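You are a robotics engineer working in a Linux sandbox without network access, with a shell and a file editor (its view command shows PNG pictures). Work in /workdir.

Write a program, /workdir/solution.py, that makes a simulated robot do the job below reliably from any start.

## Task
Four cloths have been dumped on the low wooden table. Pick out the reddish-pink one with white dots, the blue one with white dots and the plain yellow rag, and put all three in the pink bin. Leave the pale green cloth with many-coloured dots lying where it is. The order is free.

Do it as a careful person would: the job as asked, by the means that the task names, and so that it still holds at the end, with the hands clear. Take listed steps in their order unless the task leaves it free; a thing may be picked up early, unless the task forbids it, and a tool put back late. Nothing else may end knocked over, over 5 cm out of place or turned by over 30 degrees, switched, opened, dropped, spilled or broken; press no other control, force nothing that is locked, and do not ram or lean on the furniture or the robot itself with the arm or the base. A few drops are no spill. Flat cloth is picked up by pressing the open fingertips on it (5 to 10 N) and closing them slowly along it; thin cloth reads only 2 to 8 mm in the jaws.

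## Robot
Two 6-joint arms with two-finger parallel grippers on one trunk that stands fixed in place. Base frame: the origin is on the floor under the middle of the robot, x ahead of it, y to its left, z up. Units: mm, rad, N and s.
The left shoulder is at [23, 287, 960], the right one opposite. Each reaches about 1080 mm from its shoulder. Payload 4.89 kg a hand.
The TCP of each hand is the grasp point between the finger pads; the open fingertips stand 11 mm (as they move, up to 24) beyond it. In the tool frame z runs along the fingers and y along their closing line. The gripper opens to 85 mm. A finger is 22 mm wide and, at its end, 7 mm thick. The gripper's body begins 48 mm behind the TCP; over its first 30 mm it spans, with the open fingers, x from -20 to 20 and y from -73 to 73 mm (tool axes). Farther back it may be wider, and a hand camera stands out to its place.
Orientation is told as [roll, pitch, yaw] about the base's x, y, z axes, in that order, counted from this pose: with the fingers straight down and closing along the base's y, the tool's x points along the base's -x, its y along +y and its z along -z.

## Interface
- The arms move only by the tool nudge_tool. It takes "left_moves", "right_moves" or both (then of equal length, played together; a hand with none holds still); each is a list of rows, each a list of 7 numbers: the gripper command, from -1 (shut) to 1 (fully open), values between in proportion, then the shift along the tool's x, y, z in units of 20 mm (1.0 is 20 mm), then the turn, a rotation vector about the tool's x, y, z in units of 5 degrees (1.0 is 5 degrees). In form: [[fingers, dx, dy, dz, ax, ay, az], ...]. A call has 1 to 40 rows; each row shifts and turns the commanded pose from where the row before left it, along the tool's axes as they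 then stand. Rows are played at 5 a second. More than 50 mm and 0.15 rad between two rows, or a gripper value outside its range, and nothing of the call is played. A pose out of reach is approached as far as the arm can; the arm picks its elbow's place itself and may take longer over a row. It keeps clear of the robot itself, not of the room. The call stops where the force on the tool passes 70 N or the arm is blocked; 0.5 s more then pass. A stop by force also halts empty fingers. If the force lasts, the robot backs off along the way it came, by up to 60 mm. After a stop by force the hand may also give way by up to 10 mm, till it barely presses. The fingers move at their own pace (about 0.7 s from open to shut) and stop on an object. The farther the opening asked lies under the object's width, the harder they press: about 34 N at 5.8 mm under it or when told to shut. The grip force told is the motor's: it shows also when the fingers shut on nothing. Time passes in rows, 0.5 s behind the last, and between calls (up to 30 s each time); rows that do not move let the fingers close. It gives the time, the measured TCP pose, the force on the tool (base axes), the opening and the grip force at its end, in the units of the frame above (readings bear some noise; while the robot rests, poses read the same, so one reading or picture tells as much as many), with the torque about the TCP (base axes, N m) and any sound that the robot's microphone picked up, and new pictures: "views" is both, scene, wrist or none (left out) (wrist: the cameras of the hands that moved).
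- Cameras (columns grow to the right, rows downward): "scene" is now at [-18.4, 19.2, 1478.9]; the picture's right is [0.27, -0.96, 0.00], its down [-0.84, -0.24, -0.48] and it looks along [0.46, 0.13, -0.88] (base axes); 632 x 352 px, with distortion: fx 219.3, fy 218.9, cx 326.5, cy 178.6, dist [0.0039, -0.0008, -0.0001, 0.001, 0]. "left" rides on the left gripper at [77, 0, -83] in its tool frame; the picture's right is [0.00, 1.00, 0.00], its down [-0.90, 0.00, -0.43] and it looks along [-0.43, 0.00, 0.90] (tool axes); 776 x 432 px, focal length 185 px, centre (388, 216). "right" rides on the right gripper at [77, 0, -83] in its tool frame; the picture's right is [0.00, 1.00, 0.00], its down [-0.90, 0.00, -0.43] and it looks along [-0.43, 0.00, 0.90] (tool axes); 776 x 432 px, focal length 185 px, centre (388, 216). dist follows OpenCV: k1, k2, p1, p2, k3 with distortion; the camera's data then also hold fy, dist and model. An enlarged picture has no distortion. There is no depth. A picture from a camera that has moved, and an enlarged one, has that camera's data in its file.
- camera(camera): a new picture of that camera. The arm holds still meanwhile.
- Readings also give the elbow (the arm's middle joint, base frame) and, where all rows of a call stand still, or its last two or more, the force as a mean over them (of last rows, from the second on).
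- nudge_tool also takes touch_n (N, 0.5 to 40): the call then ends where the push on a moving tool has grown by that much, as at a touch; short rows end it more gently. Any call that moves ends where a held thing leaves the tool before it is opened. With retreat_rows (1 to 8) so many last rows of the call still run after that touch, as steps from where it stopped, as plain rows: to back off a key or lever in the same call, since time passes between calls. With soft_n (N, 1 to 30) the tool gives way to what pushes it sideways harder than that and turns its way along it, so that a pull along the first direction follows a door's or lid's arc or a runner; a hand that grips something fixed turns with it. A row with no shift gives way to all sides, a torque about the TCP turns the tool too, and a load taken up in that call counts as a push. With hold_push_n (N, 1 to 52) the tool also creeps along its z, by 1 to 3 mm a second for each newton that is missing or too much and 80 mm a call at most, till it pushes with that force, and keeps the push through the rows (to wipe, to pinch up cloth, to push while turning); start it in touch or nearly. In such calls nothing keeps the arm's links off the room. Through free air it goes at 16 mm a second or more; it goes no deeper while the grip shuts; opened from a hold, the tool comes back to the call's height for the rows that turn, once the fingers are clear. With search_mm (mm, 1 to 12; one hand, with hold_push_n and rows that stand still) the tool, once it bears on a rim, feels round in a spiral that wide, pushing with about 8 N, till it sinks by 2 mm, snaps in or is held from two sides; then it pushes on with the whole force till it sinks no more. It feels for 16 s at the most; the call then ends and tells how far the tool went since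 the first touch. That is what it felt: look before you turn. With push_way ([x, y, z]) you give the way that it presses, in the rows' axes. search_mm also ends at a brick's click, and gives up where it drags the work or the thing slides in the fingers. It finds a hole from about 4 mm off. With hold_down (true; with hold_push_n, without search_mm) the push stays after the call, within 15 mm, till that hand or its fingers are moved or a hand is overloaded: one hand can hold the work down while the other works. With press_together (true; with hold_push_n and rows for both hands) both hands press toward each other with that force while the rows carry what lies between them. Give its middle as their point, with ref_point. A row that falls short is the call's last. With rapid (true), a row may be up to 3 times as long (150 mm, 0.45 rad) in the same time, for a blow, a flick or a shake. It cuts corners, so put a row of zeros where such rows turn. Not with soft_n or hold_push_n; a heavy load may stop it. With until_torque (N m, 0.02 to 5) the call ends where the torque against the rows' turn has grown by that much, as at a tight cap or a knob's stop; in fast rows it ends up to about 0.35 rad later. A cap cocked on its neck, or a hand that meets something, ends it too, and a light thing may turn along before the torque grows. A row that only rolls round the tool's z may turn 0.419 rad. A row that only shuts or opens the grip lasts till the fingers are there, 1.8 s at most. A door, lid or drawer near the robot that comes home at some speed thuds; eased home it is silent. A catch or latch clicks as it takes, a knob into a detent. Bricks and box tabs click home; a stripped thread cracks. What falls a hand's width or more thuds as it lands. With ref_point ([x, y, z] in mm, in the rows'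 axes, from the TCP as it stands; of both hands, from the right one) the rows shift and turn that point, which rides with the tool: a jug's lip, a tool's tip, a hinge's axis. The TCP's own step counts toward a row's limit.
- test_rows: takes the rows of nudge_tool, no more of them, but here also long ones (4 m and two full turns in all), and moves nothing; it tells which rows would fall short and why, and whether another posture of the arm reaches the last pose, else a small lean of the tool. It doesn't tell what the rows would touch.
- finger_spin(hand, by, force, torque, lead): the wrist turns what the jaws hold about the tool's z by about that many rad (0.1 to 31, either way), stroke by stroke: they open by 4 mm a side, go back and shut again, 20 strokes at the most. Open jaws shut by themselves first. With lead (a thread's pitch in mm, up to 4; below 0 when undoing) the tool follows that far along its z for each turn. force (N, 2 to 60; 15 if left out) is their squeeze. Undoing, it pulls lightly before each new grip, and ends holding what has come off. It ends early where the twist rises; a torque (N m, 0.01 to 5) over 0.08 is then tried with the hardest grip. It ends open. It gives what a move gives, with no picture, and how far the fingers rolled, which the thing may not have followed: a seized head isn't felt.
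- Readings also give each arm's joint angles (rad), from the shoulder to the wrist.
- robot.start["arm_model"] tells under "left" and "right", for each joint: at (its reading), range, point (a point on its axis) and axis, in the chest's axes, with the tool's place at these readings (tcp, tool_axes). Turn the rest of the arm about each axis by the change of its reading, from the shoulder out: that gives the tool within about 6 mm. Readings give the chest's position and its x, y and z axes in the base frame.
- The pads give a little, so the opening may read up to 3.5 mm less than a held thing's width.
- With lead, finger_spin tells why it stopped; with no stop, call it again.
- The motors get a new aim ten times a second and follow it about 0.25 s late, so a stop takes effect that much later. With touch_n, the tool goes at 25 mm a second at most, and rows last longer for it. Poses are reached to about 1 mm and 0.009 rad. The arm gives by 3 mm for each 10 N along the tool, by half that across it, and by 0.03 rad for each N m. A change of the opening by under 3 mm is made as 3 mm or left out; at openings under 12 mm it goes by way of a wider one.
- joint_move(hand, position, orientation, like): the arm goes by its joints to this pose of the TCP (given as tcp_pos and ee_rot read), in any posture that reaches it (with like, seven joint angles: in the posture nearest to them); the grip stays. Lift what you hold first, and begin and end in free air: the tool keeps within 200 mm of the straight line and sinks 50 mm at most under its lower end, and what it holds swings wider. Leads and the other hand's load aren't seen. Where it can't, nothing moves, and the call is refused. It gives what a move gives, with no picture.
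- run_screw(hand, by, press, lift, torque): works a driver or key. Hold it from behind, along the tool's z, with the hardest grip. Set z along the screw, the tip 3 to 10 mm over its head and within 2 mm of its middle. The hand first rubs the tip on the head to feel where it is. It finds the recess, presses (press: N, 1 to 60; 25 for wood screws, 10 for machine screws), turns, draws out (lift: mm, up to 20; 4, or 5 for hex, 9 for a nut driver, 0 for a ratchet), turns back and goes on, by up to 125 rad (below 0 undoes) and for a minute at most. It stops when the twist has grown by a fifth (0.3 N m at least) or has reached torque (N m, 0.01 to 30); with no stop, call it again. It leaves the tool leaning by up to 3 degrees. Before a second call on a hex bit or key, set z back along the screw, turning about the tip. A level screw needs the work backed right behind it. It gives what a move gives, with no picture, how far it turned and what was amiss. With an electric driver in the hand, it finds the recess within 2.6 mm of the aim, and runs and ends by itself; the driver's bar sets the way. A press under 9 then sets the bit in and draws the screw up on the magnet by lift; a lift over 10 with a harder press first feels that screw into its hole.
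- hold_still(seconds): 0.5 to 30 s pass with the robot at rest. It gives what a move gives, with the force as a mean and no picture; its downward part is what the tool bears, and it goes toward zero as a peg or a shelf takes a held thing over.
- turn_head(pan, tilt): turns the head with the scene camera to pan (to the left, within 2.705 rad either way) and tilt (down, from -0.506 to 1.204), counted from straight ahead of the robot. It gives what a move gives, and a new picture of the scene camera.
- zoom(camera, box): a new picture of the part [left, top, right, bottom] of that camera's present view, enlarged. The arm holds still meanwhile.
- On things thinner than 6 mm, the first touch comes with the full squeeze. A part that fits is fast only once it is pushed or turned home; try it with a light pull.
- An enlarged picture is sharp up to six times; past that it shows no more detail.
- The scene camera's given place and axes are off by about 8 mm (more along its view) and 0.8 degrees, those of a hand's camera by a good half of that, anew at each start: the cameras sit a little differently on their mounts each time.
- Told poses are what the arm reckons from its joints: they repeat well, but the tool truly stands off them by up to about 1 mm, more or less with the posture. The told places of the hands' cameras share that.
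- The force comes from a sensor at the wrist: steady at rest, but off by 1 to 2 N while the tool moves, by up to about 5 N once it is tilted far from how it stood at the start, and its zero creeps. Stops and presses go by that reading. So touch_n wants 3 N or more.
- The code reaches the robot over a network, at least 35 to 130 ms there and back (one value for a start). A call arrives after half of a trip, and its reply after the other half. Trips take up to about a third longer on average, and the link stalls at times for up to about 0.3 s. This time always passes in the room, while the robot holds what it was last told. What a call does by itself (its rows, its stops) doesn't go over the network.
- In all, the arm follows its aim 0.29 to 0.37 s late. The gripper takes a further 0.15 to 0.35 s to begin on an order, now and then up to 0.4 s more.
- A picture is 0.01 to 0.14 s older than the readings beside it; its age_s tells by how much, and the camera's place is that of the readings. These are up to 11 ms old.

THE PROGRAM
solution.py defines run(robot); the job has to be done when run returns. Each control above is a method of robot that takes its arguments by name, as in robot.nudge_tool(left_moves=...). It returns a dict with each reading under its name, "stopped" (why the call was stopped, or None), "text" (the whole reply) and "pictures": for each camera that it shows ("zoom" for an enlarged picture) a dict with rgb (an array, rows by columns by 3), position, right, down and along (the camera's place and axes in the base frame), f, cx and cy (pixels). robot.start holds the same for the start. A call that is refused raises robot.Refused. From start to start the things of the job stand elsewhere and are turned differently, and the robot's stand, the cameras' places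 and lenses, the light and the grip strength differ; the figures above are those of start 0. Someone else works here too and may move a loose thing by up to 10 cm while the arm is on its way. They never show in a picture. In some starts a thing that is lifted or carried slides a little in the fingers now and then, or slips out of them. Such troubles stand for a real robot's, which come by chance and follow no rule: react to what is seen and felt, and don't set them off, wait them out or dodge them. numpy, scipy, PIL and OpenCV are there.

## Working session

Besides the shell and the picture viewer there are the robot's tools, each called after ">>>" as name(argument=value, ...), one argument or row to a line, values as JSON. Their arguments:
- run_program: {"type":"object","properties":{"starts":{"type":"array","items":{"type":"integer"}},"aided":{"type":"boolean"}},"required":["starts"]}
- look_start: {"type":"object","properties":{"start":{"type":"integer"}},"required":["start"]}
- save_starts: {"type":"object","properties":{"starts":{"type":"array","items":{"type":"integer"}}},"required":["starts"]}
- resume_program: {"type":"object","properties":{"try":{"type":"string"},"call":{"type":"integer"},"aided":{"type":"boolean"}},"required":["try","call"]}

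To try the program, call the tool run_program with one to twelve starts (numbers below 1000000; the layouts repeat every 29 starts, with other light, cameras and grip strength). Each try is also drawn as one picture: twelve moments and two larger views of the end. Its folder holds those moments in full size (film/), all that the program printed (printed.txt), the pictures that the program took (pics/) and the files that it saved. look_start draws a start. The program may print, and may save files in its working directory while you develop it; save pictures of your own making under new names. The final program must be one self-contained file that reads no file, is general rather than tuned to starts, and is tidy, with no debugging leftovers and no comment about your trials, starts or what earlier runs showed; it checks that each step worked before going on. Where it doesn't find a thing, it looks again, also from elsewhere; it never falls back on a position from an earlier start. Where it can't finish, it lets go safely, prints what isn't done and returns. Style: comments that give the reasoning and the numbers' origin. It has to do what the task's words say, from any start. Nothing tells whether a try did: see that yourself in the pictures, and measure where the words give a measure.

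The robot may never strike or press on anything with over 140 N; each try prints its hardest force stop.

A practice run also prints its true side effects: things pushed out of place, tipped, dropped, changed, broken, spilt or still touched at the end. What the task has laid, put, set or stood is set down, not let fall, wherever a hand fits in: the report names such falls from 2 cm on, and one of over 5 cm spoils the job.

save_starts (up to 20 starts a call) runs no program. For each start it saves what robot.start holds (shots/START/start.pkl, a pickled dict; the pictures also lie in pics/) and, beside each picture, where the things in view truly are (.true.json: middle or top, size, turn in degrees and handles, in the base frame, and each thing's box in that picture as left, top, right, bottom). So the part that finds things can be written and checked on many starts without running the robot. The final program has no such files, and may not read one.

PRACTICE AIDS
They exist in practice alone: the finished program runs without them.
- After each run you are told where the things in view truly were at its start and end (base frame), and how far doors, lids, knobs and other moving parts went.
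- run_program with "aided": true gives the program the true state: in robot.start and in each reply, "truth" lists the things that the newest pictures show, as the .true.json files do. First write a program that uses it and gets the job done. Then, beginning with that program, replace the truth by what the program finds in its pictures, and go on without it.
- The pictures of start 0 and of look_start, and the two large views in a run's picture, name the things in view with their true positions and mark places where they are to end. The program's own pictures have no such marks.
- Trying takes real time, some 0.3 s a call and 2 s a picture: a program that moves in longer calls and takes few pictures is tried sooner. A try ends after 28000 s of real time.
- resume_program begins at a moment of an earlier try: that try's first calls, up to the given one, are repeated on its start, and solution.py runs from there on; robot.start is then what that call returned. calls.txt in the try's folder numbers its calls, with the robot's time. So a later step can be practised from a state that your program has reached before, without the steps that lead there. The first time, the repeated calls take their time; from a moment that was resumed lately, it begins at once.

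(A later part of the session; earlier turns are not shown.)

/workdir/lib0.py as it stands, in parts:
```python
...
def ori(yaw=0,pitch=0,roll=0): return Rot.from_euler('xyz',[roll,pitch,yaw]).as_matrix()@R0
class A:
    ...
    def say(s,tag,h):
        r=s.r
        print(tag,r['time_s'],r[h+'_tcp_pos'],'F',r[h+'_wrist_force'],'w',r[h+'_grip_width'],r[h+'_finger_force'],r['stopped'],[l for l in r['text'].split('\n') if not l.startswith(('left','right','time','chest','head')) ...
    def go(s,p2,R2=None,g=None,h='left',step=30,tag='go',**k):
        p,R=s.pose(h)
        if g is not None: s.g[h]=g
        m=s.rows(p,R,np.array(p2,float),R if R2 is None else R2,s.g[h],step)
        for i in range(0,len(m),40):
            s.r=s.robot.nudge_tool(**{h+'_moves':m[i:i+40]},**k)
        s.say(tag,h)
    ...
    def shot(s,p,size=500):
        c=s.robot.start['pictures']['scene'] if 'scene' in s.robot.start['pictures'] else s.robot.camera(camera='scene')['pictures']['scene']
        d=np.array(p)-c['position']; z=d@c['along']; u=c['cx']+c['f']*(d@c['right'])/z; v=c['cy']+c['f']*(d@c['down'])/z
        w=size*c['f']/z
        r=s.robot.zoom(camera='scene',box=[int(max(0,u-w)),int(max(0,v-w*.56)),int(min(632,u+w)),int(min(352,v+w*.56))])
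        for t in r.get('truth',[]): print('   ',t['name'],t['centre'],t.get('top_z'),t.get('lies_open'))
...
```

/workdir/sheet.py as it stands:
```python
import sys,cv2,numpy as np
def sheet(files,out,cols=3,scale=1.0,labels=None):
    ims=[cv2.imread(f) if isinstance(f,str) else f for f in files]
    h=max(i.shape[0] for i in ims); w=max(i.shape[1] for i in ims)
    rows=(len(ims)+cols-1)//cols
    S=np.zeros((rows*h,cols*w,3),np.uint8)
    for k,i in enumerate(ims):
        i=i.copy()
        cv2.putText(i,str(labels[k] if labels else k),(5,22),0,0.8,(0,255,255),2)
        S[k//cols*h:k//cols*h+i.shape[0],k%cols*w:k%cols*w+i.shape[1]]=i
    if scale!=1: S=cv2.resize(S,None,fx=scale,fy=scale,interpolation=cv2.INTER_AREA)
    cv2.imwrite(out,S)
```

```bash
cd /workdir; mkdir -p src; cat > src/a_head.py <<'E'
"""Put the yellow, the blue and the reddish-pink cloth in the pink bin; leave the green one.

The left hand does the work and looks with its own camera; the right hand stands aside and
watches the bin and the hanging cloth. The cloths are taken from the top of the heap down,
each by a pinch that cannot catch the green one. After every try the table is looked at
afresh, so a missed, slipped or badly laid cloth is simply taken again from where it lies.
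Units: mm, rad, N; base frame. Heights called "h" are counted from the table top.
"""
import cv2
import numpy as np
from scipy import ndimage
from scipy.spatial.transform import Rotation

TARGETS = ("yellow", "blue", "red")       # top of the heap first
BIN_HALF = np.array([100.0, 140.0])       # the bin is 200 x 280 mm outside ...
BIN_HEIGHT = 100.0                        # ... and 100 mm high
CELL = 2.0                                # mm per map cell, about one pixel from 300 mm up
PATCH = 700.0                             # mm2; a dot of the patterns has under 400

E
cat > src/b_see.py <<'E'

# ---------------------------------------------------------------- pictures and maps

def turn2(angle):
    c, s = np.cos(angle), np.sin(angle)
    return np.array([[c, -s], [s, c]])


def morph(mask, operation, mm):
    """Morphology on a map with a disc of that diameter."""
    size = 2 * int(mm / CELL / 2) + 1
    disc = cv2.getStructuringElement(cv2.MORPH_ELLIPSE, (size, size))
    return cv2.morphologyEx(mask.astype(np.uint8), operation, disc) > 0


def patches(mask, least=PATCH, most=np.inf):
    """The connected parts of a map whose area lies in that range."""
    _, labels, stats, _ = cv2.connectedComponentsWithStats(mask.astype(np.uint8), connectivity=4)
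    area = stats[:, cv2.CC_STAT_AREA] * CELL ** 2
    keep = (area >= least) & (area <= most)
    keep[0] = False
    return keep[labels]


def largest(mask):
    labels, count = ndimage.label(mask)
    return labels == 1 + np.argmax(np.bincount(labels.ravel())[1:]) if count else mask


def colours(rgb):
    """Masks by hue and saturation, which hardly depend on the light. The limits lie midway
    between the hues of bin and red cloth (330-355), wood (16-32), rag (43-60) and blue
    cloth (205-215). The pale green is told from tinted white by its excess of green."""
    rgb = cv2.GaussianBlur(rgb.astype(np.float32), (0, 0), 0.7)
    hue, sat, value = cv2.split(cv2.cvtColor(rgb / 255, cv2.COLOR_RGB2HSV))
    lit = value > 0.2
    excess = 1 - (rgb[..., 0] + rgb[..., 2]) / (2 * rgb[..., 1] + 1)
    green = lit & (hue > 70) & (hue < 185) & (sat < 0.35) & (excess > 0.07)
    return {"dark": ~lit,
            "green": green,
            "wood": lit & (hue > 11) & (hue < 37) & (sat > 0.42),
            "yellow": lit & (hue >= 38) & (hue < 66) & (sat > 0.35),
            "blue": lit & (hue > 195) & (hue < 230) & (sat > 0.28),
            "pink": lit & (((hue > 320) | (hue < 3)) & (sat > 0.24)
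                           | (hue > 285) & (hue <= 335) & (sat > 0.1) & (value > 0.8)),
            "white": (value > 0.4) & (sat < 0.2) & ~green}


class Grid:
    """A horizontal raster about a point: columns run along x, rows along y."""

    def __init__(self, centre, half):
        half = np.broadcast_to(half, 2)
        self.origin = np.asarray(centre[:2], float) - half
        self.size = tuple(int(n) for n in 2 * half / CELL)
        cols, rows = np.meshgrid(np.arange(self.size[0]), np.arange(self.size[1]))
        self.xy = self.origin + CELL * np.dstack([cols, rows])

    def sample(self, image, xy):
        """The map's values at these points; outside it, those at its border."""
        cells = np.clip(np.rint((xy - self.origin) / CELL), 0, np.array(self.size) - 1).astype(int)
        return image[cells[..., 1], cells[..., 0]]

    def hull(self, xy):
        mask = np.zeros(self.size[::-1], np.uint8)
        cells = np.rint((np.asarray(xy) - self.origin) / CELL).astype(np.int32)
        return cv2.fillConvexPoly(mask, cv2.convexHull(cells), 1) > 0


class View:
    """One picture of a hand camera, cut off above that hand's own fingertips."""

    TIP_SLOPE = 0.17    # the open tips show at 0.22 f under the centre; the mount varies a little

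    def __init__(self, picture):
        self.position = np.asarray(picture["position"], float)
        f, cx, cy = picture["f"], picture["cx"], picture["cy"]
        axes = np.array([picture[name] for name in ("right", "down", "along")], float)
        self.matrix = np.array([[f, 0, cx], [0, f, cy], [0, 0, 1]]) @ axes
        self.rgb = np.ascontiguousarray(picture["rgb"][:int(cy + self.TIP_SLOPE * f)])
        self.colours = colours(self.rgb)

    def project(self, points):
        image = (np.asarray(points, float) - self.position) @ self.matrix.T
        return image[..., :2] / np.maximum(image[..., 2:], 10.0)

    def on_level(self, pixels, z):
        """Where the rays of these pixels meet the level z."""
        pixels = np.asarray(pixels, float)
        rays = np.concatenate([pixels, np.ones_like(pixels[..., :1])], -1) @ np.linalg.inv(self.matrix).T
        return self.position[:2] + rays[..., :2] * (z - self.position[2]) / np.minimum(rays[..., 2:], -1e-2)

    def cast(self, xy, from_z, to_z):
        """Where points on one level seem to lie on another."""
        scale = (self.position[2] - to_z) / (self.position[2] - from_z)
        return self.position[:2] + (xy - self.position[:2]) * scale

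    def warp(self, image, grid, z):
        """The image as it would lie on the level z (NaN where the picture doesn't reach)."""
        to_ray = np.column_stack([[CELL, 0, 0], [0, CELL, 0], np.append(grid.origin, z) - self.position])
        return cv2.warpPerspective(image.astype(np.float32), self.matrix @ to_ray, grid.size,
                                   flags=cv2.INTER_LINEAR | cv2.WARP_INVERSE_MAP,
                                   borderValue=(np.nan,) * 4)

    def detail(self):
        """Log colour less its wide-scale brightness: what is left is the same in every view,
        whatever the exposure and the arm's shadow."""
        log = np.log(cv2.GaussianBlur(self.rgb.astype(np.float32), (0, 0), 0.8) + 8)
        return log - cv2.GaussianBlur(log.mean(2), (0, 0), 8)[..., None]


def table_height(first, second):
    """The level at which the wood grain of two views coincides, or None."""
    wood = largest(cv2.erode(first.colours["wood"].astype(np.uint8), np.ones((5, 5))) > 0)
    pixels = np.argwhere(wood)[::3, ::-1]
    if len(pixels) < 1000:
        return None
    grain = first.detail()[pixels[:, 1], pixels[:, 0]]
    other = second.detail()

    def mismatch(z):
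        xy = first.on_level(pixels, z)
        at = second.project(np.column_stack([xy, np.full(len(xy), z)])).astype(np.float32)[:30000, None]
        seen = cv2.remap(other, at, None, cv2.INTER_LINEAR, borderValue=(np.nan,) * 4)[:, 0]
        error = np.abs(seen - grain[:30000]).sum(1)
        known = np.isfinite(error)
        return np.minimum(error[known], 0.3).mean() if known.sum() > 500 else np.inf

    coarse = min(np.arange(250.0, 651.0, 5.0), key=mismatch)    # the range of low tables
    fine = min(coarse + np.arange(-5.0, 5.1), key=mismatch)
    return fine if mismatch(fine) < 0.8 * min(mismatch(fine - 40), mismatch(fine + 40)) else None


class Bin:
    """The bin as an open box standing on the table."""

    def __init__(self, centre, yaw, table):
        self.centre, self.yaw, self.table = np.asarray(centre, float), yaw, table
        self.rim = table + BIN_HEIGHT

    def corners(self, grown=0.0):
        square = np.array([[1, 1], [-1, 1], [-1, -1], [1, -1]])
        return self.centre + (square * (BIN_HALF + grown)) @ turn2(self.yaw).T

    def outside(self, xy):
        """Distance from the walls, negative within them."""
        over = np.abs((xy - self.centre) @ turn2(self.yaw)) - BIN_HALF
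        return np.linalg.norm(np.maximum(over, 0), axis=-1) + np.minimum(over.max(-1), 0)

    def outline(self, view):
        box = [[*corner, z] for corner in self.corners() for z in (self.table, self.rim)]
        return cv2.convexHull(np.rint(view.project(box) * 4).astype(np.int32))    # quarter pixels

    def hides(self, view, grid, z):
        """The cells of the level z that the walls hide from this view."""
        hidden = np.zeros(grid.size[::-1], bool)
        if z < self.rim:
            foot = self.corners()
            top = view.cast(foot, self.rim, z)
            for i in range(4):
                hidden |= grid.hull([foot[i - 1], foot[i], top[i], top[i - 1]])
        return hidden


def find_bin(views, table, near=None):
    """The box whose outline takes in most pink and least else, or None. Cloths in or over
    the bin count neither way. With `near`, the search spans the 10 cm that it may be moved."""
    evidence, pink = [], []
    for view in views:
        c = view.colours
        either = c["yellow"] | c["blue"] | c["white"] | c["dark"]
        evidence.append(np.where(c["pink"], 1, np.where(either, 0, -1)).astype(np.float32))
        pink.append(largest(c["pink"]))

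    def covered(pose, images):
        total = 0.0
        for view, image in zip(views, images):
            mask = np.zeros(image.shape, np.uint8)
            cv2.fillConvexPoly(mask, Bin(pose[:2], pose[2], table).outline(view), 1, shift=2)
            total += cv2.mean(image, mask)[0] * cv2.countNonZero(mask)
        return total

    def climb(pose):
        pose = np.array(pose, float)
        best = covered(pose, evidence)
        moves = [m for m in np.indices((3, 3, 3)).reshape(3, -1).T - 1 if 0 < np.abs(m).sum() < 3]
        for step in (24, 8, 3, 1):
            better = True
            while better:
                better = False
                for move in moves:
                    trial = pose + move * [step, step, step / BIN_HALF[1]]
                    score = covered(trial, evidence)
                    if score > best:
                        pose, best, better = trial, score, True
        return best, pose

    seeds = [[*near.centre, near.yaw]] if near else []
    view, blob = max(zip(views, pink), key=lambda pair: pair[1].sum())
    if blob.sum() > 300:
        middle = view.on_level(np.argwhere(blob).mean(0)[::-1], table + BIN_HEIGHT / 2)
        seeds += [[*middle, yaw] for yaw in np.arange(4) * np.pi / 4]
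    if not seeds:
        return None
    score, pose = max((climb(seed) for seed in seeds), key=lambda result: result[0])
    # A true fit holds next to nothing but pink, and enough of it to fix the pose.
    if score < 800 or score < 0.8 * covered(pose, [np.abs(e) for e in evidence]):
        return None
    return Bin(pose[:2], pose[2], table)


def find_cloths(rgb, on_table, plain_bin):
    """The four cloths in a map. The red one has the bin's colour, so where the bin may show
    (`plain_bin`) only the pink round its white dots counts."""
    c = {name: mask & on_table for name, mask in colours(np.nan_to_num(rgb)).items()}
    green = largest(patches(morph(morph(c["green"], cv2.MORPH_OPEN, 6), cv2.MORPH_CLOSE, 26)))
    # Opening drops the bin's thin bright rim and lettering; the dots are about 20 mm wide.
    dots = patches(morph(c["white"], cv2.MORPH_OPEN, 10), 60, PATCH)
    ring = ndimage.uniform_filter(c["pink"].astype(np.float32), int(40 / CELL))
    dots &= ring > 0.45
    pink = c["pink"] & (~plain_bin | morph(dots, cv2.MORPH_DILATE, 40))

    def cloth(ground, dotted):
        body = patches(morph(ground, cv2.MORPH_OPEN, 4), 0.6 * PATCH)
        if dotted:
            body |= c["white"] & morph(body, cv2.MORPH_DILATE, 20)
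        return patches(morph(body, cv2.MORPH_CLOSE, 10))

    found = {"yellow": cloth(c["yellow"], False), "blue": cloth(c["blue"], True), "red": cloth(pink, True)}
    found["green"] = green & ~(found["yellow"] | found["blue"] | found["red"])
    found["wood"], found["dark"] = c["wood"], c["dark"]
    return found


def relief(views, grid, table, box):
    """Heights and true colours of the grid's cells, by sweeping a level through the views:
    a cell lies where they agree on its look. Neighbours vote along (semi-global matching),
    because the plain rag has only its shading to match."""
    levels = np.arange(-6.0, BIN_HEIGHT + 40, 3.0)
    details = [view.detail() for view in views]
    cost = np.empty((len(levels),) + grid.size[::-1], np.float32)
    for k, h in enumerate(levels):
        stack = np.array([view.warp(d, grid, table + h) for view, d in zip(views, details)])
        seen = np.isfinite(stack[..., 0]) & ~np.array([box.hides(view, grid, table + h) for view in views])
        total, pairs = 0.0, 0
        for i in range(len(views)):
            for j in range(i):
                both = seen[i] & seen[j]
                total = total + np.where(both, np.minimum(np.abs(stack[i] - stack[j]).mean(2), 0.12), 0)
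                pairs = pairs + both
        cost[k] = cv2.blur(np.where(pairs > 0, total / np.maximum(pairs, 1), 0.06).astype(np.float32), (3, 3))

    votes = np.zeros_like(cost)
    for axis in (1, 2):
        for way in (1, -1):
            line, out = np.moveaxis(cost, axis, 0)[::way], np.moveaxis(votes, axis, 0)[::way]
            path = np.zeros_like(line[0])
            for here, sums in zip(line, out):
                path = path - path.min(0)
                slope = ndimage.minimum_filter1d(path, 3, axis=0) + 0.02    # a slope is cheap,
                path = here + np.minimum(np.minimum(path, slope), 0.25)     # a jump is dear
                sums += path
    height = ndimage.median_filter(levels[votes.argmin(0)], 5)

    points = np.dstack([grid.xy, table + height])
    stack = np.array([cv2.remap(view.rgb.astype(np.float32), view.project(points).astype(np.float32), None,
                                cv2.INTER_LINEAR, borderValue=(np.nan,) * 4) for view in views])
    for layer, view in zip(stack, views):
        for h in np.unique(height):
            layer[(height == h) & box.hides(view, grid, table + h)] = np.nan
    seen = np.isfinite(stack).sum(0)
    return height, np.nansum(stack, 0) / np.maximum(seen, 1)

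E
cat > dev.py <<'E'
import json,glob,pickle,time,cv2,numpy as np
def load(f):
    d=json.load(open(f[:-4]+'.json')); d['rgb']=cv2.imread(f)[...,::-1].copy(); return d
def src(*names):
    g={}
    exec(''.join(open(f).read() for f in sorted(glob.glob('/workdir/src/*.py'))),g); return g
COL={'yellow':(0,255,255),'blue':(255,80,0),'red':(0,0,255),'green':(0,200,0),'wood':(30,70,110),'dark':(60,60,60)}
def lab(found):
    o=np.zeros(found['red'].shape+(3,),np.uint8)
    for k in ('dark','wood','green','yellow','blue','red'):
        if k in found: o[found[k]]=COL[k]
    return o
def bgr(rgb): return np.nan_to_num(rgb).clip(0,255).astype(np.uint8)[...,::-1].copy()
def hm(h): return cv2.applyColorMap(np.clip((h+6)*2.4,0,255).astype(np.uint8),cv2.COLORMAP_TURBO)
E
cat > t1.py <<'E'
from dev import *
from sheet import sheet
globals().update(src())
ims=[]
for s in (13,11,8,7):
    f=sorted(glob.glob(f'runs/006_start{s}/pics/*left.png')); V=[View(load(x)) for x in f]
    Rv=View(load(f'runs/006_start{s}/pics/001_right.png'))
    T=json.load(open(f'shots/{s}/pics/000_scene.true.json'))['things']; B=[t for t in T if t['name']=='keep bin'][0]
    t=time.time(); z=table_height(V[0],V[1]); print(s,'table',z,table_height(V[2],V[4]),round(time.time()-t,2))
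    for name,vs in (('01',V[:2]),('right',[Rv]),('top',V[-1:]),('close',V[2:3]),('all',V[:2]+[Rv])):
        t=time.time(); b=find_bin(vs,455.)
        print('  ',name,None if b is None else (np.round(b.centre-B['centre'][:2],1),round((np.degrees(b.yaw)-B['yaw']+90)%180-90,1)),round(time.time()-t,2))
    g=Grid([730,410],200); t=time.time()
    h,rgb=relief(V[2:5],g,455.,b); print('relief',round(time.time()-t,2))
    fo=find_cloths(rgb,np.ones(h.shape,bool),b.outside(g.xy)<8)
    print({k:(int(m.sum()*4),np.percentile(h[m],[5,50,99]).tolist()) for k,m in fo.items() if m.any()})
    ims+=[cv2.resize(x,None,fx=2,fy=2,interpolation=0) for x in (bgr(rgb),hm(h),lab(fo))]
sheet(ims,'v/a.jpg',3)
E
python3 t1.py
```

```text
13 table 444.0 None 0.31
   01 (array([-8.6,  6.1]), np.float64(-0.2)) 0.16
   right (array([ 9.7, 10.6]), np.float64(1.1)) 0.08
   top (array([-10.3,   3.2]), np.float64(0.3)) 0.09
   close (array([-8.5,  3.4]), np.float64(0.7)) 0.09
   all (array([-8.6,  8.1]), np.float64(0.3)) 0.22
relief 0.34
{'yellow': (16968, [6.0, 39.0, 78.0]), 'blue': (15720, [0.0, 24.0, 79.26000000000022]), 'red': (5352, [0.0, 18.0, 135.0]), 'green': (28704, [0.0, 3.0, 15.0]), 'wood': (58084, [-6.0, 0.0, 132.0]), 'dark': (11968, [0.0, 96.0, 138.0])}
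11 table 452.0 451.0 0.31
   01 (array([ 4. , -1.6]), np.float64(0.8)) 0.14
   right (array([8.7, 0.9]), np.float64(0.8)) 0.06
   top (array([3. , 0.9]), np.float64(0.7)) 0.08
   close (array([ 2.4, -1.4]), np.float64(0.8)) 0.07
   all (array([ 3.7, -1.1]), np.float64(-0.0)) 0.2
relief 0.33
{'yellow': (16872, [9.0, 33.0, 78.0]), 'blue': (16252, [3.0, 21.0, 134.28000000000065]), 'red': (4908, [3.0, 6.0, 129.0]), 'green': (27216, [0.0, 3.0, 15.0]), 'wood': (65960, [-6.0, 0.0, 126.0]), 'dark': (12068, [-6.0, 96.0, 138.0])}
8 table 454.0 None 0.38
   01 (array([-1.9, -4. ]), np.float64(-0.9)) 0.14
   right (array([-3.2,  8.6]), np.float64(-0.1)) 0.07
   top (array([1.4, 2.7]), np.float64(-0.5)) 0.07
   close (array([-0.7, -5.6]), np.float64(-0.1)) 0.1
   all (array([-1.9, -4. ]), np.float64(-0.9)) 0.21
relief 0.32
{'yellow': (16988, [12.0, 39.0, 81.0]), 'blue': (18016, [3.0, 24.0, 138.0]), 'red': (2812, [6.0, 9.0, 27.0]), 'green': (28004, [3.0, 6.0, 18.0]), 'wood': (78664, [-6.0, 3.0, 138.0]), 'dark': (10952, [36.0, 126.0, 138.0])}
7 table 437.0 None 0.21
   01 (array([-0.7,  2.9]), np.float64(-1.0)) 0.15
   right (array([-7.2,  6.4]), np.float64(-0.2)) 0.06
   top (array([-2.6, -3. ]), np.float64(-0.2)) 0.07
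   close (array([-5.8,  4.9]), np.float64(-0.2)) 0.08
   all (array([-0.7,  3.9]), np.float64(-1.0)) 0.25
relief 0.3
{'yellow': (16568, [-3.0, 21.0, 66.0]), 'blue': (18156, [-6.0, 9.0, 138.0]), 'red': (2660, [-6.0, -3.0, 15.0]), 'green': (27984, [-6.0, -6.0, 3.0]), 'wood': (63340, [-6.0, -6.0, 138.0]), 'dark': (10004, [27.0, 129.0, 138.0])}
```

View /workdir/v/a.jpg

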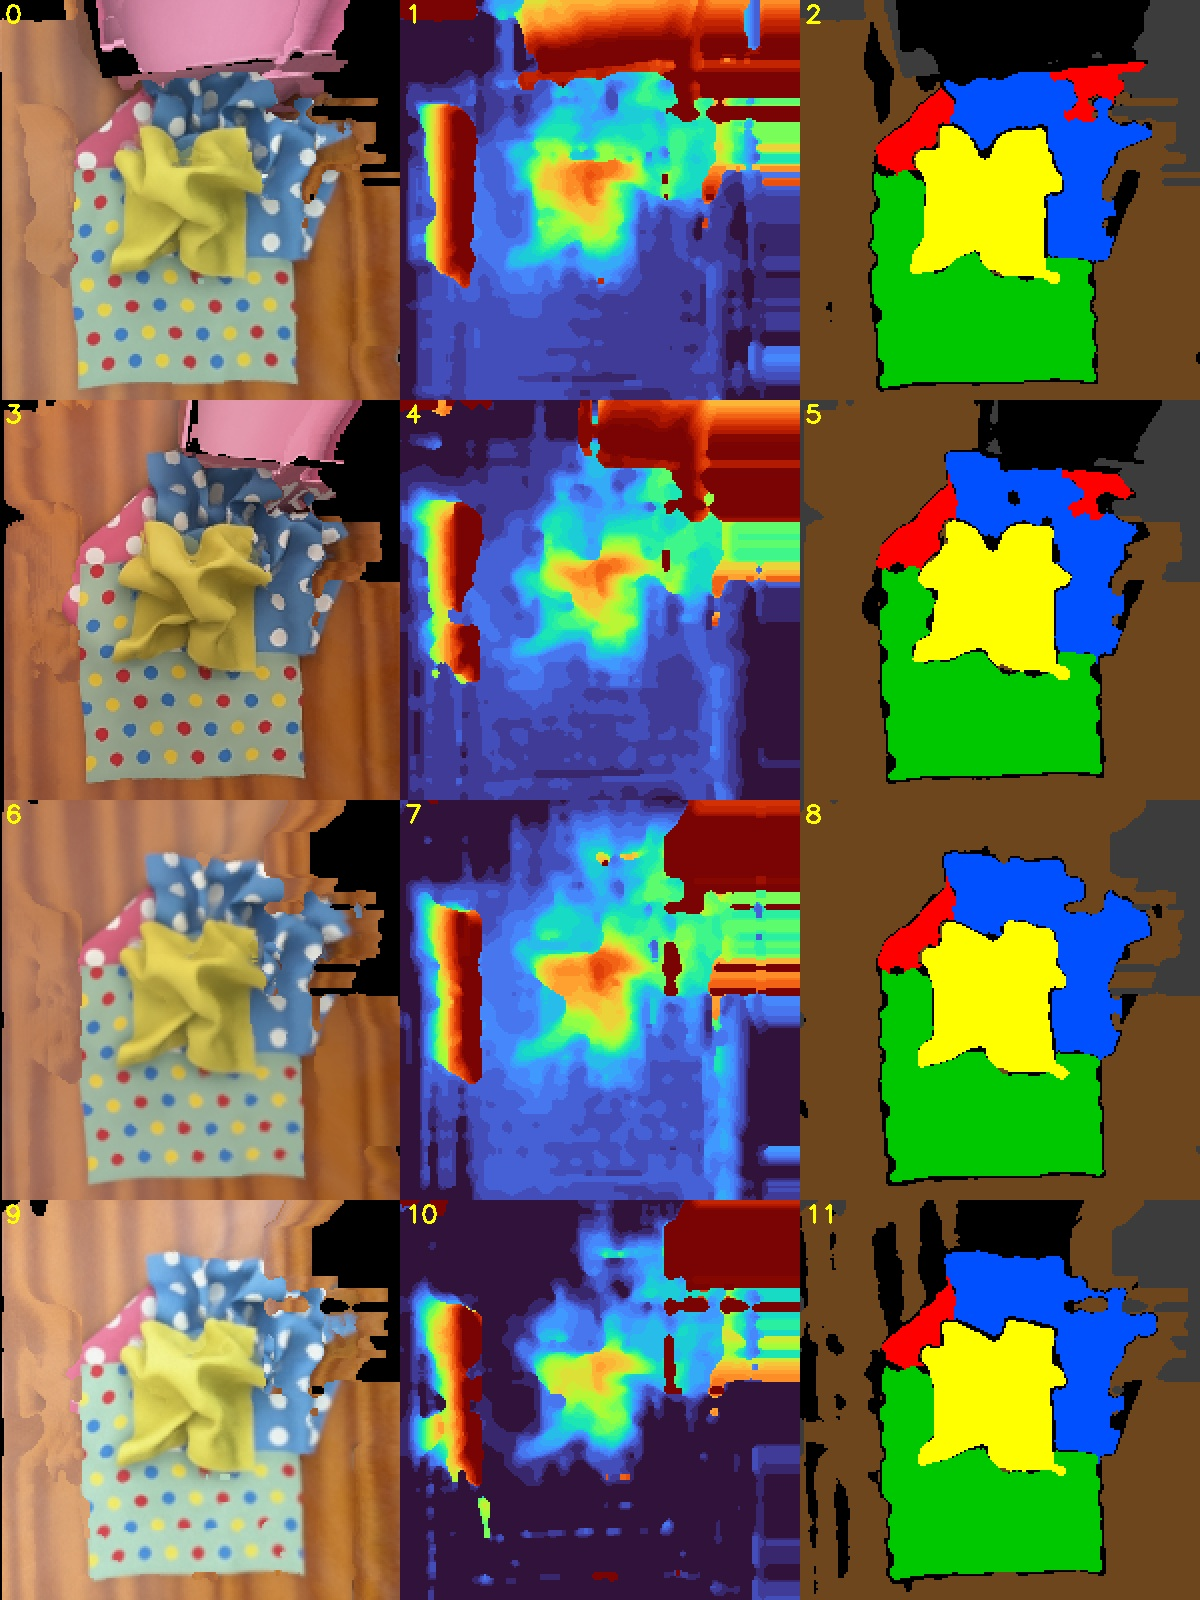

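```bash
cd /workdir; cat lib0.py > solution.py; cat >> solution.py <<'E'
def run(robot):
    a=A(robot)
    T=robot.start['truth']
    c=np.array([t for t in T if t['name']=='cleaning rag'][0]['centre'])
    B=[t for t in T if t['name']=='keep bin'][0]; b=np.array(B['centre'])
    p,R=a.pose('left'); q,Q=a.pose('right')
    m2=a.rows(q,Q,np.array([600,-440,870.]),ori(roll=0.7,pitch=-0.25),1,40)
    m1=a.rows(p,R,p+[70 if p[0]<680 else -70,60,0],ori(),1,40)
    n=max(len(m1),len(m2)); pad=lambda m:m+[[1,0,0,0,0,0,0]]*(n-len(m))
    a.r=robot.nudge_tool(left_moves=pad(m1),right_moves=pad(m2),views='wrist'); a.say('park','right')
    a.go([c[0]+60,c[1]-100,830],step=45,views='wrist')
    for yaw,pitch,cam in ((0.6,0,[10,-75]),(0,-0.35,[-130,0]),(-0.6,0,[10,75])):
        R=ori(yaw,pitch)
        a.go(np.array([c[0]+cam[0],c[1]+cam[1],765])-R@[77,0,-83],R,step=45,views='wrist')
    robot.camera(camera='right')
E
```

```text
(no output)
```

>>> run_program(
  starts=[13,11,8,7,18,2],
  aided=true,
)

```text
start 13: the program ran to its end; ended at 12 s after 6 calls; force stops 0; side effects: none; picture: runs/007_start13/film.png
truly, at the start (base frame, mm): cotton square middle [670.0, 400.0, 458.0], its own corners [[679.0, 292.0, 456.0], [684.0, 297.0, 457.0], [680.0, 299.0, 459.0], [675.0, 299.0, 462.0]], 27% lying open; keep bin middle [769.0, 165.0, 505.0], turned -96.0 degrees; cotton square middle [774.0, 360.0, 471.0], its own corners [[674.0, 460.0, 461.0], [676.0, 278.0, 456.0], [867.0, 340.0, 456.0], [842.0, 465.0, 456.0]], 41% lying open; cleaning rag middle [719.0, 404.0, 490.0], its own corners [[646.0, 478.0, 464.0], [669.0, 340.0, 460.0], [780.0, 334.0, 487.0], [780.0, 483.0, 457.0]], 45% lying open; painting cloth middle [718.0, 478.0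, 458.0], its own corners [[833.0, 588.0, 456.0], [615.0, 593.0, 456.0], [608.0, 374.0, 462.0], [825.0, 369.0, 456.0]], 100% lying open; framed picture middle [1031.0, 435.0, 872.0], turned -90.0 degrees
truly, at the end (base frame, mm): cotton square middle [670.0, 400.0, 458.0], its own corners [[679.0, 292.0, 456.0], [684.0, 297.0, 457.0], [680.0, 299.0, 459.0], [675.0, 299.0, 462.0]], 27% lying open; keep bin middle [769.0, 165.0, 505.0], turned -96.0 degrees; cotton square middle [774.0, 360.0, 471.0], its own corners [[674.0, 460.0, 461.0], [676.0, 278.0, 456.0], [867.0, 340.0, 456.0], [842.0, 465.0, 456.0]], 41% lying open; cleaning rag middle [719.0, 404.0, 490.0], its own corners [[646.0, 478.0, 464.0], [669.0, 340.0, 460.0], [780.0, 334.0, 487.0], [780.0, 483.0, 457.0]], 45% lying open; painting cloth middle [718.0, 478.0, 458.0], its own corners [[833.0, 588.0, 456.0], [615.0, 593.0, 456.0], [608.0, 374.0, 462.0], [825.0, 369.0, 456.0]], 100% lying open; framed picture middle [1031.0, 435.0, 872.0], turned -90.0 degrees
park 2.4 [599.7, -440.2, 870.0] F [-1.1, 0.3, -0.1] w 85.2 0.1 None []
go 5.5 [778.4, 305.7, 829.4] F [0.1, -0.1, 0.0] w 85.2 0.0 None []
go 8.2 [793.1, 371.4, 681.8] F [-0.1, -0.3, 0.4] w 85.2 0.0 None []
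go 10.2 [690.1, 403.5, 713.9] F [0.1, 0.0, -0.3] w 85.2 0.1 None []
go 12.1 [792.0, 435.6, 681.8] F [0.1, 0.3, 0.1] w 85.2 0.0 None []

start 11: the program ran to its end; ended at 11 s after 6 calls; force stops 0; side effects: none; picture: runs/007_start11/film.png
truly, at the start (base frame, mm): cotton square middle [670.0, 400.0, 458.0], its own corners [[679.0, 292.0, 456.0], [684.0, 297.0, 458.0], [680.0, 299.0, 459.0], [675.0, 299.0, 461.0]], 27% lying open; keep bin middle [828.0, 134.0, 505.0], turned -173.0 degrees; cotton square middle [774.0, 360.0, 471.0], its own corners [[674.0, 460.0, 461.0], [674.0, 264.0, 456.0], [861.0, 340.0, 456.0], [842.0, 465.0, 456.0]], 41% lying open; cleaning rag middle [720.0, 404.0, 490.0], its own corners [[641.0, 472.0, 465.0], [669.0, 341.0, 460.0], [781.0, 339.0, 489.0], [783.0, 481.0, 457.0]], 44% lying open
truly, at the end (base frame, mm): cotton square middle [670.0, 400.0, 458.0], its own corners [[679.0, 292.0, 456.0], [684.0, 297.0, 458.0], [680.0, 299.0, 459.0], [675.0, 299.0, 461.0]], 27% lying open; keep bin middle [828.0, 134.0, 505.0], turned -173.0 degrees; cotton square middle [774.0, 360.0, 471.0], its own corners [[674.0, 460.0, 461.0], [674.0, 264.0, 456.0], [861.0, 340.0, 456.0], [842.0, 465.0, 456.0]], 41% lying open; cleaning rag middle [720.0, 404.0, 490.0], its own corners [[641.0, 472.0, 465.0], [669.0, 341.0, 460.0], [781.0, 339.0, 489.0], [783.0, 481.0, 457.0]], 44% lying open; painting cloth middle [718.0, 478.0, 458.0], its own corners [[832.0, 588.0, 456.0], [615.0, 593.0, 456.0], [609.0, 374.0, 462.0], [825.0, 369.0, 456.0]], 100% lying open; framed picture middle [1031.0, 435.0, 872.0], turned -90.0 degrees
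park 2.3 [599.5, -439.7, 869.8] F [1.7, -2.1, -2.5] w 85.3 0.1 None []
go 4.7 [780.1, 304.9, 829.9] F [-0.3, 0.6, -0.6] w 85.3 0.0 None []
go 7.4 [794.2, 371.5, 682.0] F [-0.1, 0.1, 0.5] w 85.3 0.0 None []
go 9.3 [689.7, 403.2, 714.5] F [1.4, 0.5, 0.3] w 85.3 0.0 None []
go 11.2 [793.3, 435.6, 681.0] F [0.1, 0.2, 0.2] w 85.3 0.0 None []

start 8: the program ran to its end; ended at 10 s after 6 calls; force stops 0; side effects: none; picture: runs/007_start8/film.png
truly, at the start (base frame, mm): cotton square middle [670.0, 400.0, 458.0], its own corners [[679.0, 292.0, 456.0], [684.0, 297.0, 458.0], [680.0, 299.0, 459.0], [675.0, 299.0, 462.0]], 27% lying open; keep bin middle [846.0, -102.0, 505.0], turned -148.0 degrees; cotton square middle [774.0, 360.0, 471.0], its own corners [[673.0, 461.0, 461.0], [674.0, 264.0, 456.0], [867.0, 341.0, 456.0], [842.0, 465.0, 456.0]], 42% lying open; cleaning rag middle [719.0, 402.0, 491.0], its own corners [[644.0, 476.0, 468.0], [668.0, 341.0, 460.0], [783.0, 340.0, 491.0], [783.0, 482.0, 457.0]], 46% lying open; framed picture middle [1031.0, 435.0, 872.0], turned -90.0 degrees
truly, at the end (base frame, mm): cotton square middle [670.0, 400.0, 458.0], its own corners [[679.0, 292.0, 456.0], [684.0, 297.0, 458.0], [680.0, 299.0, 459.0], [675.0, 299.0, 462.0]], 27% lying open; keep bin middle [846.0, -102.0, 505.0], turned -148.0 degrees; cotton square middle [774.0, 360.0, 471.0], its own corners [[673.0, 461.0, 461.0], [674.0, 264.0, 456.0], [867.0, 341.0, 456.0], [842.0, 465.0, 456.0]], 42% lying open; cleaning rag middle [719.0, 402.0, 491.0], its own corners [[644.0, 476.0, 468.0], [668.0, 341.0, 460.0], [783.0, 340.0, 491.0], [783.0, 482.0, 457.0]], 46% lying open; painting cloth middle [718.0, 478.0, 458.0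], its own corners [[832.0, 588.0, 456.0], [615.0, 593.0, 456.0], [608.0, 375.0, 462.0], [824.0, 369.0, 456.0]], 100% lying open; framed picture middle [1031.0, 435.0, 872.0], turned -90.0 degrees
park 2.1 [600.4, -440.3, 870.5] F [-1.5, 0.9, -0.2] w 85.1 0.1 None []
go 3.7 [779.6, 302.1, 829.5] F [-0.2, 0.5, -0.9] w 85.1 0.0 None []
go 5.7 [792.5, 370.7, 682.3] F [-0.1, 0.3, -0.4] w 85.1 0.1 None []
go 7.8 [689.6, 402.3, 713.3] F [0.6, 0.6, -2.9] w 85.1 0.1 None []
go 9.8 [792.7, 433.4, 681.9] F [-0.2, -0.3, -0.8] w 85.1 0.1 None []

start 7: the program ran to its end; ended at 10 s after 6 calls; force stops 0; side effects: none; picture: runs/007_start7/film.png
truly, at the start (base frame, mm): cotton square middle [670.0, 400.0, 458.0], its own corners [[679.0, 292.0, 456.0], [684.0, 297.0, 458.0], [680.0, 299.0, 459.0], [675.0, 299.0, 462.0]], 27% lying open; keep bin middle [673.0, -11.0, 505.0], turned 91.0 degrees; cotton square middle [774.0, 360.0, 471.0], its own corners [[674.0, 460.0, 461.0], [674.0, 264.0, 456.0], [867.0, 340.0, 456.0], [842.0, 465.0, 456.0]], 42% lying open; cleaning rag middle [719.0, 402.0, 491.0], its own corners [[644.0, 476.0, 468.0], [668.0, 340.0, 460.0], [783.0, 340.0, 491.0], [783.0, 482.0, 457.0]], 46% lying open; painting cloth middle [718.0, 478.0, 458.0], its own corners [[833.0, 588.0, 456.0], [615.0, 593.0, 456.0], [608.0, 374.0, 462.0], [825.0, 368.0, 456.0]], 100% lying open
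truly, at the end (base frame, mm): cotton square middle [670.0, 400.0, 458.0], its own corners [[679.0, 292.0, 456.0], [684.0, 297.0, 458.0], [680.0, 299.0, 459.0], [675.0, 299.0, 462.0]], 27% lying open; keep bin middle [673.0, -11.0, 505.0], turned 91.0 degrees; cotton square middle [774.0, 360.0, 471.0], its own corners [[674.0, 460.0, 461.0], [674.0, 264.0, 456.0], [867.0, 340.0, 456.0], [842.0, 465.0, 456.0]], 42% lying open; cleaning rag middle [719.0, 402.0, 491.0], its own corners [[644.0, 476.0, 468.0], [668.0, 340.0, 460.0], [783.0, 340.0, 491.0], [783.0, 482.0, 457.0]], 46% lying open; painting cloth middle [718.0, 478.0, 458.0], its own corners [[833.0, 588.0, 456.0], [615.0, 593.0, 456.0], [608.0, 374.0, 462.0], [825.0, 368.0, 456.0]], 100% lying open; framed picture middle [1031.0, 435.0, 872.0], turned -90.0 degrees
park 2.2 [600.4, -440.4, 870.3] F [-0.5, 1.3, 2.3] w 85.1 0.2 None []
go 3.7 [778.8, 301.9, 830.7] F [-0.3, 0.0, -0.3] w 85.1 0.1 None []
go 5.6 [793.4, 371.0, 682.2] F [-0.1, 0.3, 0.9] w 85.1 0.0 None []
go 7.6 [689.2, 402.0, 712.2] F [1.4, -0.1, 0.7] w 85.1 0.1 None []
go 9.6 [792.2, 433.9, 682.5] F [0.3, 0.4, 0.2] w 85.1 0.0 None []

start 18: the program ran to its end; ended at 9 s after 6 calls; force stops 0; side effects: none; picture: runs/007_start18/film.png
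truly, at the start (base frame, mm): cotton square middle [620.0, 400.0, 458.0], its own corners [[629.0, 292.0, 456.0], [634.0, 297.0, 458.0], [630.0, 299.0, 459.0], [625.0, 299.0, 462.0]], 27% lying open; keep bin middle [753.0, -179.0, 505.0], turned 92.0 degrees; cotton square middle [724.0, 360.0, 471.0], its own corners [[624.0, 460.0, 461.0], [624.0, 264.0, 456.0], [817.0, 340.0, 456.0], [792.0, 465.0, 456.0]], 42% lying open; cleaning rag middle [669.0, 402.0, 491.0], its own corners [[594.0, 476.0, 468.0], [618.0, 340.0, 460.0], [733.0, 340.0, 491.0], [733.0, 482.0, 457.0]], 46% lying open; framed picture middle [981.0, 435.0, 872.0], turned -90.0 degrees
truly, at the end (base frame, mm): cotton square middle [620.0, 400.0, 458.0], its own corners [[629.0, 292.0, 456.0], [634.0, 297.0, 458.0], [630.0, 299.0, 459.0], [625.0, 299.0, 462.0]], 27% lying open; keep bin middle [753.0, -179.0, 505.0], turned 92.0 degrees; cotton square middle [724.0, 360.0, 471.0], its own corners [[624.0, 460.0, 461.0], [624.0, 264.0, 456.0], [817.0, 340.0, 456.0], [792.0, 465.0, 456.0]], 42% lying open; cleaning rag middle [669.0, 402.0, 491.0], its own corners [[594.0, 476.0, 468.0], [618.0, 340.0, 460.0], [733.0, 340.0, 491.0], [733.0, 482.0, 457.0]], 46% lying open; painting cloth middle [668.0, 478.0, 458.0], its own corners [[783.0, 588.0, 456.0], [565.0, 593.0, 456.0], [558.0, 374.0, 462.0], [775.0, 368.0, 456.0]], 100% lying open; framed picture middle [981.0, 435.0, 872.0], turned -90.0 degrees
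park 2.2 [600.2, -439.9, 870.2] F [-1.1, 0.0, -0.3] w 85.2 0.1 None []
go 3.5 [728.9, 302.9, 830.1] F [-0.1, -0.4, -0.9] w 85.2 0.0 None []
go 5.2 [743.5, 370.9, 681.6] F [0.9, -0.5, 0.1] w 85.2 0.1 None []
go 7.1 [639.0, 400.9, 714.1] F [-0.3, -0.9, 0.3] w 85.2 0.1 None []
go 8.9 [742.6, 434.2, 681.0] F [0.0, -0.7, -0.6] w 85.2 0.1 None []

start 2: the program ran to its end; ended at 10 s after 6 calls; force stops 0; side effects: none; picture: runs/007_start2/film.png
truly, at the start (base frame, mm): cotton square middle [720.0, 400.0, 458.0], its own corners [[729.0, 292.0, 456.0], [734.0, 297.0, 458.0], [730.0, 299.0, 459.0], [725.0, 299.0, 462.0]], 27% lying open; keep bin middle [842.0, 87.0, 505.0], turned -155.0 degrees; cotton square middle [824.0, 360.0, 471.0], its own corners [[724.0, 460.0, 461.0], [724.0, 264.0, 456.0], [917.0, 340.0, 456.0], [892.0, 465.0, 456.0]], 42% lying open; cleaning rag middle [769.0, 402.0, 491.0], its own corners [[694.0, 476.0, 468.0], [718.0, 340.0, 460.0], [833.0, 340.0, 491.0], [833.0, 482.0, 457.0]], 46% lying open; painting cloth middle [768.0, 478.0, 458.0], its own corners [[883.0, 588.0, 456.0], [665.0, 593.0, 456.0], [658.0, 374.0, 462.0], [875.0, 368.0, 456.0]], 100% lying open; framed picture middle [1081.0, 435.0, 872.0], turned -90.0 degrees
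truly, at the end (base frame, mm): cotton square middle [720.0, 400.0, 458.0], its own corners [[729.0, 292.0, 456.0], [734.0, 297.0, 458.0], [730.0, 299.0, 459.0], [725.0, 299.0, 462.0]], 27% lying open; keep bin middle [842.0, 87.0, 505.0], turned -155.0 degrees; cotton square middle [824.0, 360.0, 471.0], its own corners [[724.0, 460.0, 461.0], [724.0, 264.0, 456.0], [917.0, 340.0, 456.0], [892.0, 465.0, 456.0]], 42% lying open; cleaning rag middle [769.0, 402.0, 491.0], its own corners [[694.0, 476.0, 468.0], [718.0, 340.0, 460.0], [833.0, 340.0, 491.0], [833.0, 482.0, 457.0]], 46% lying open; painting cloth middle [768.0, 478.0, 458.0], its own corners [[883.0, 588.0, 456.0], [665.0, 593.0, 456.0], [658.0, 374.0, 462.0], [875.0, 368.0, 456.0]], 100% lying open; framed picture middle [1081.0, 435.0, 872.0], turned -90.0 degrees
park 2.1 [599.8, -441.0, 870.8] F [1.1, -1.6, 0.0] w 85.1 0.1 None []
go 3.8 [828.8, 301.9, 829.7] F [-0.3, 0.0, -0.1] w 85.1 0.1 None []
go 5.8 [843.0, 370.7, 682.4] F [-0.1, 0.4, -0.2] w 85.1 0.0 None []
go 7.7 [738.8, 401.4, 712.9] F [0.2, 0.2, -0.5] w 85.1 0.0 None []
go 9.6 [842.4, 434.3, 681.3] F [-0.2, 0.5, 0.2] w 85.1 0.0 None []
```

```bash
cd /workdir; python3 -c "
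from sheet import *
import glob
f=[]
for r in ('18','2'): f+=[x for x in sorted(glob.glob(f'runs/007_start{r}/pics/*.png')) if not '000_' in x and '001_r' not in x]
sheet(f,'v/a.jpg',3,0.6,[x.split('/')[-1][:-4] for x in f])"
```

```text
(no output)
```

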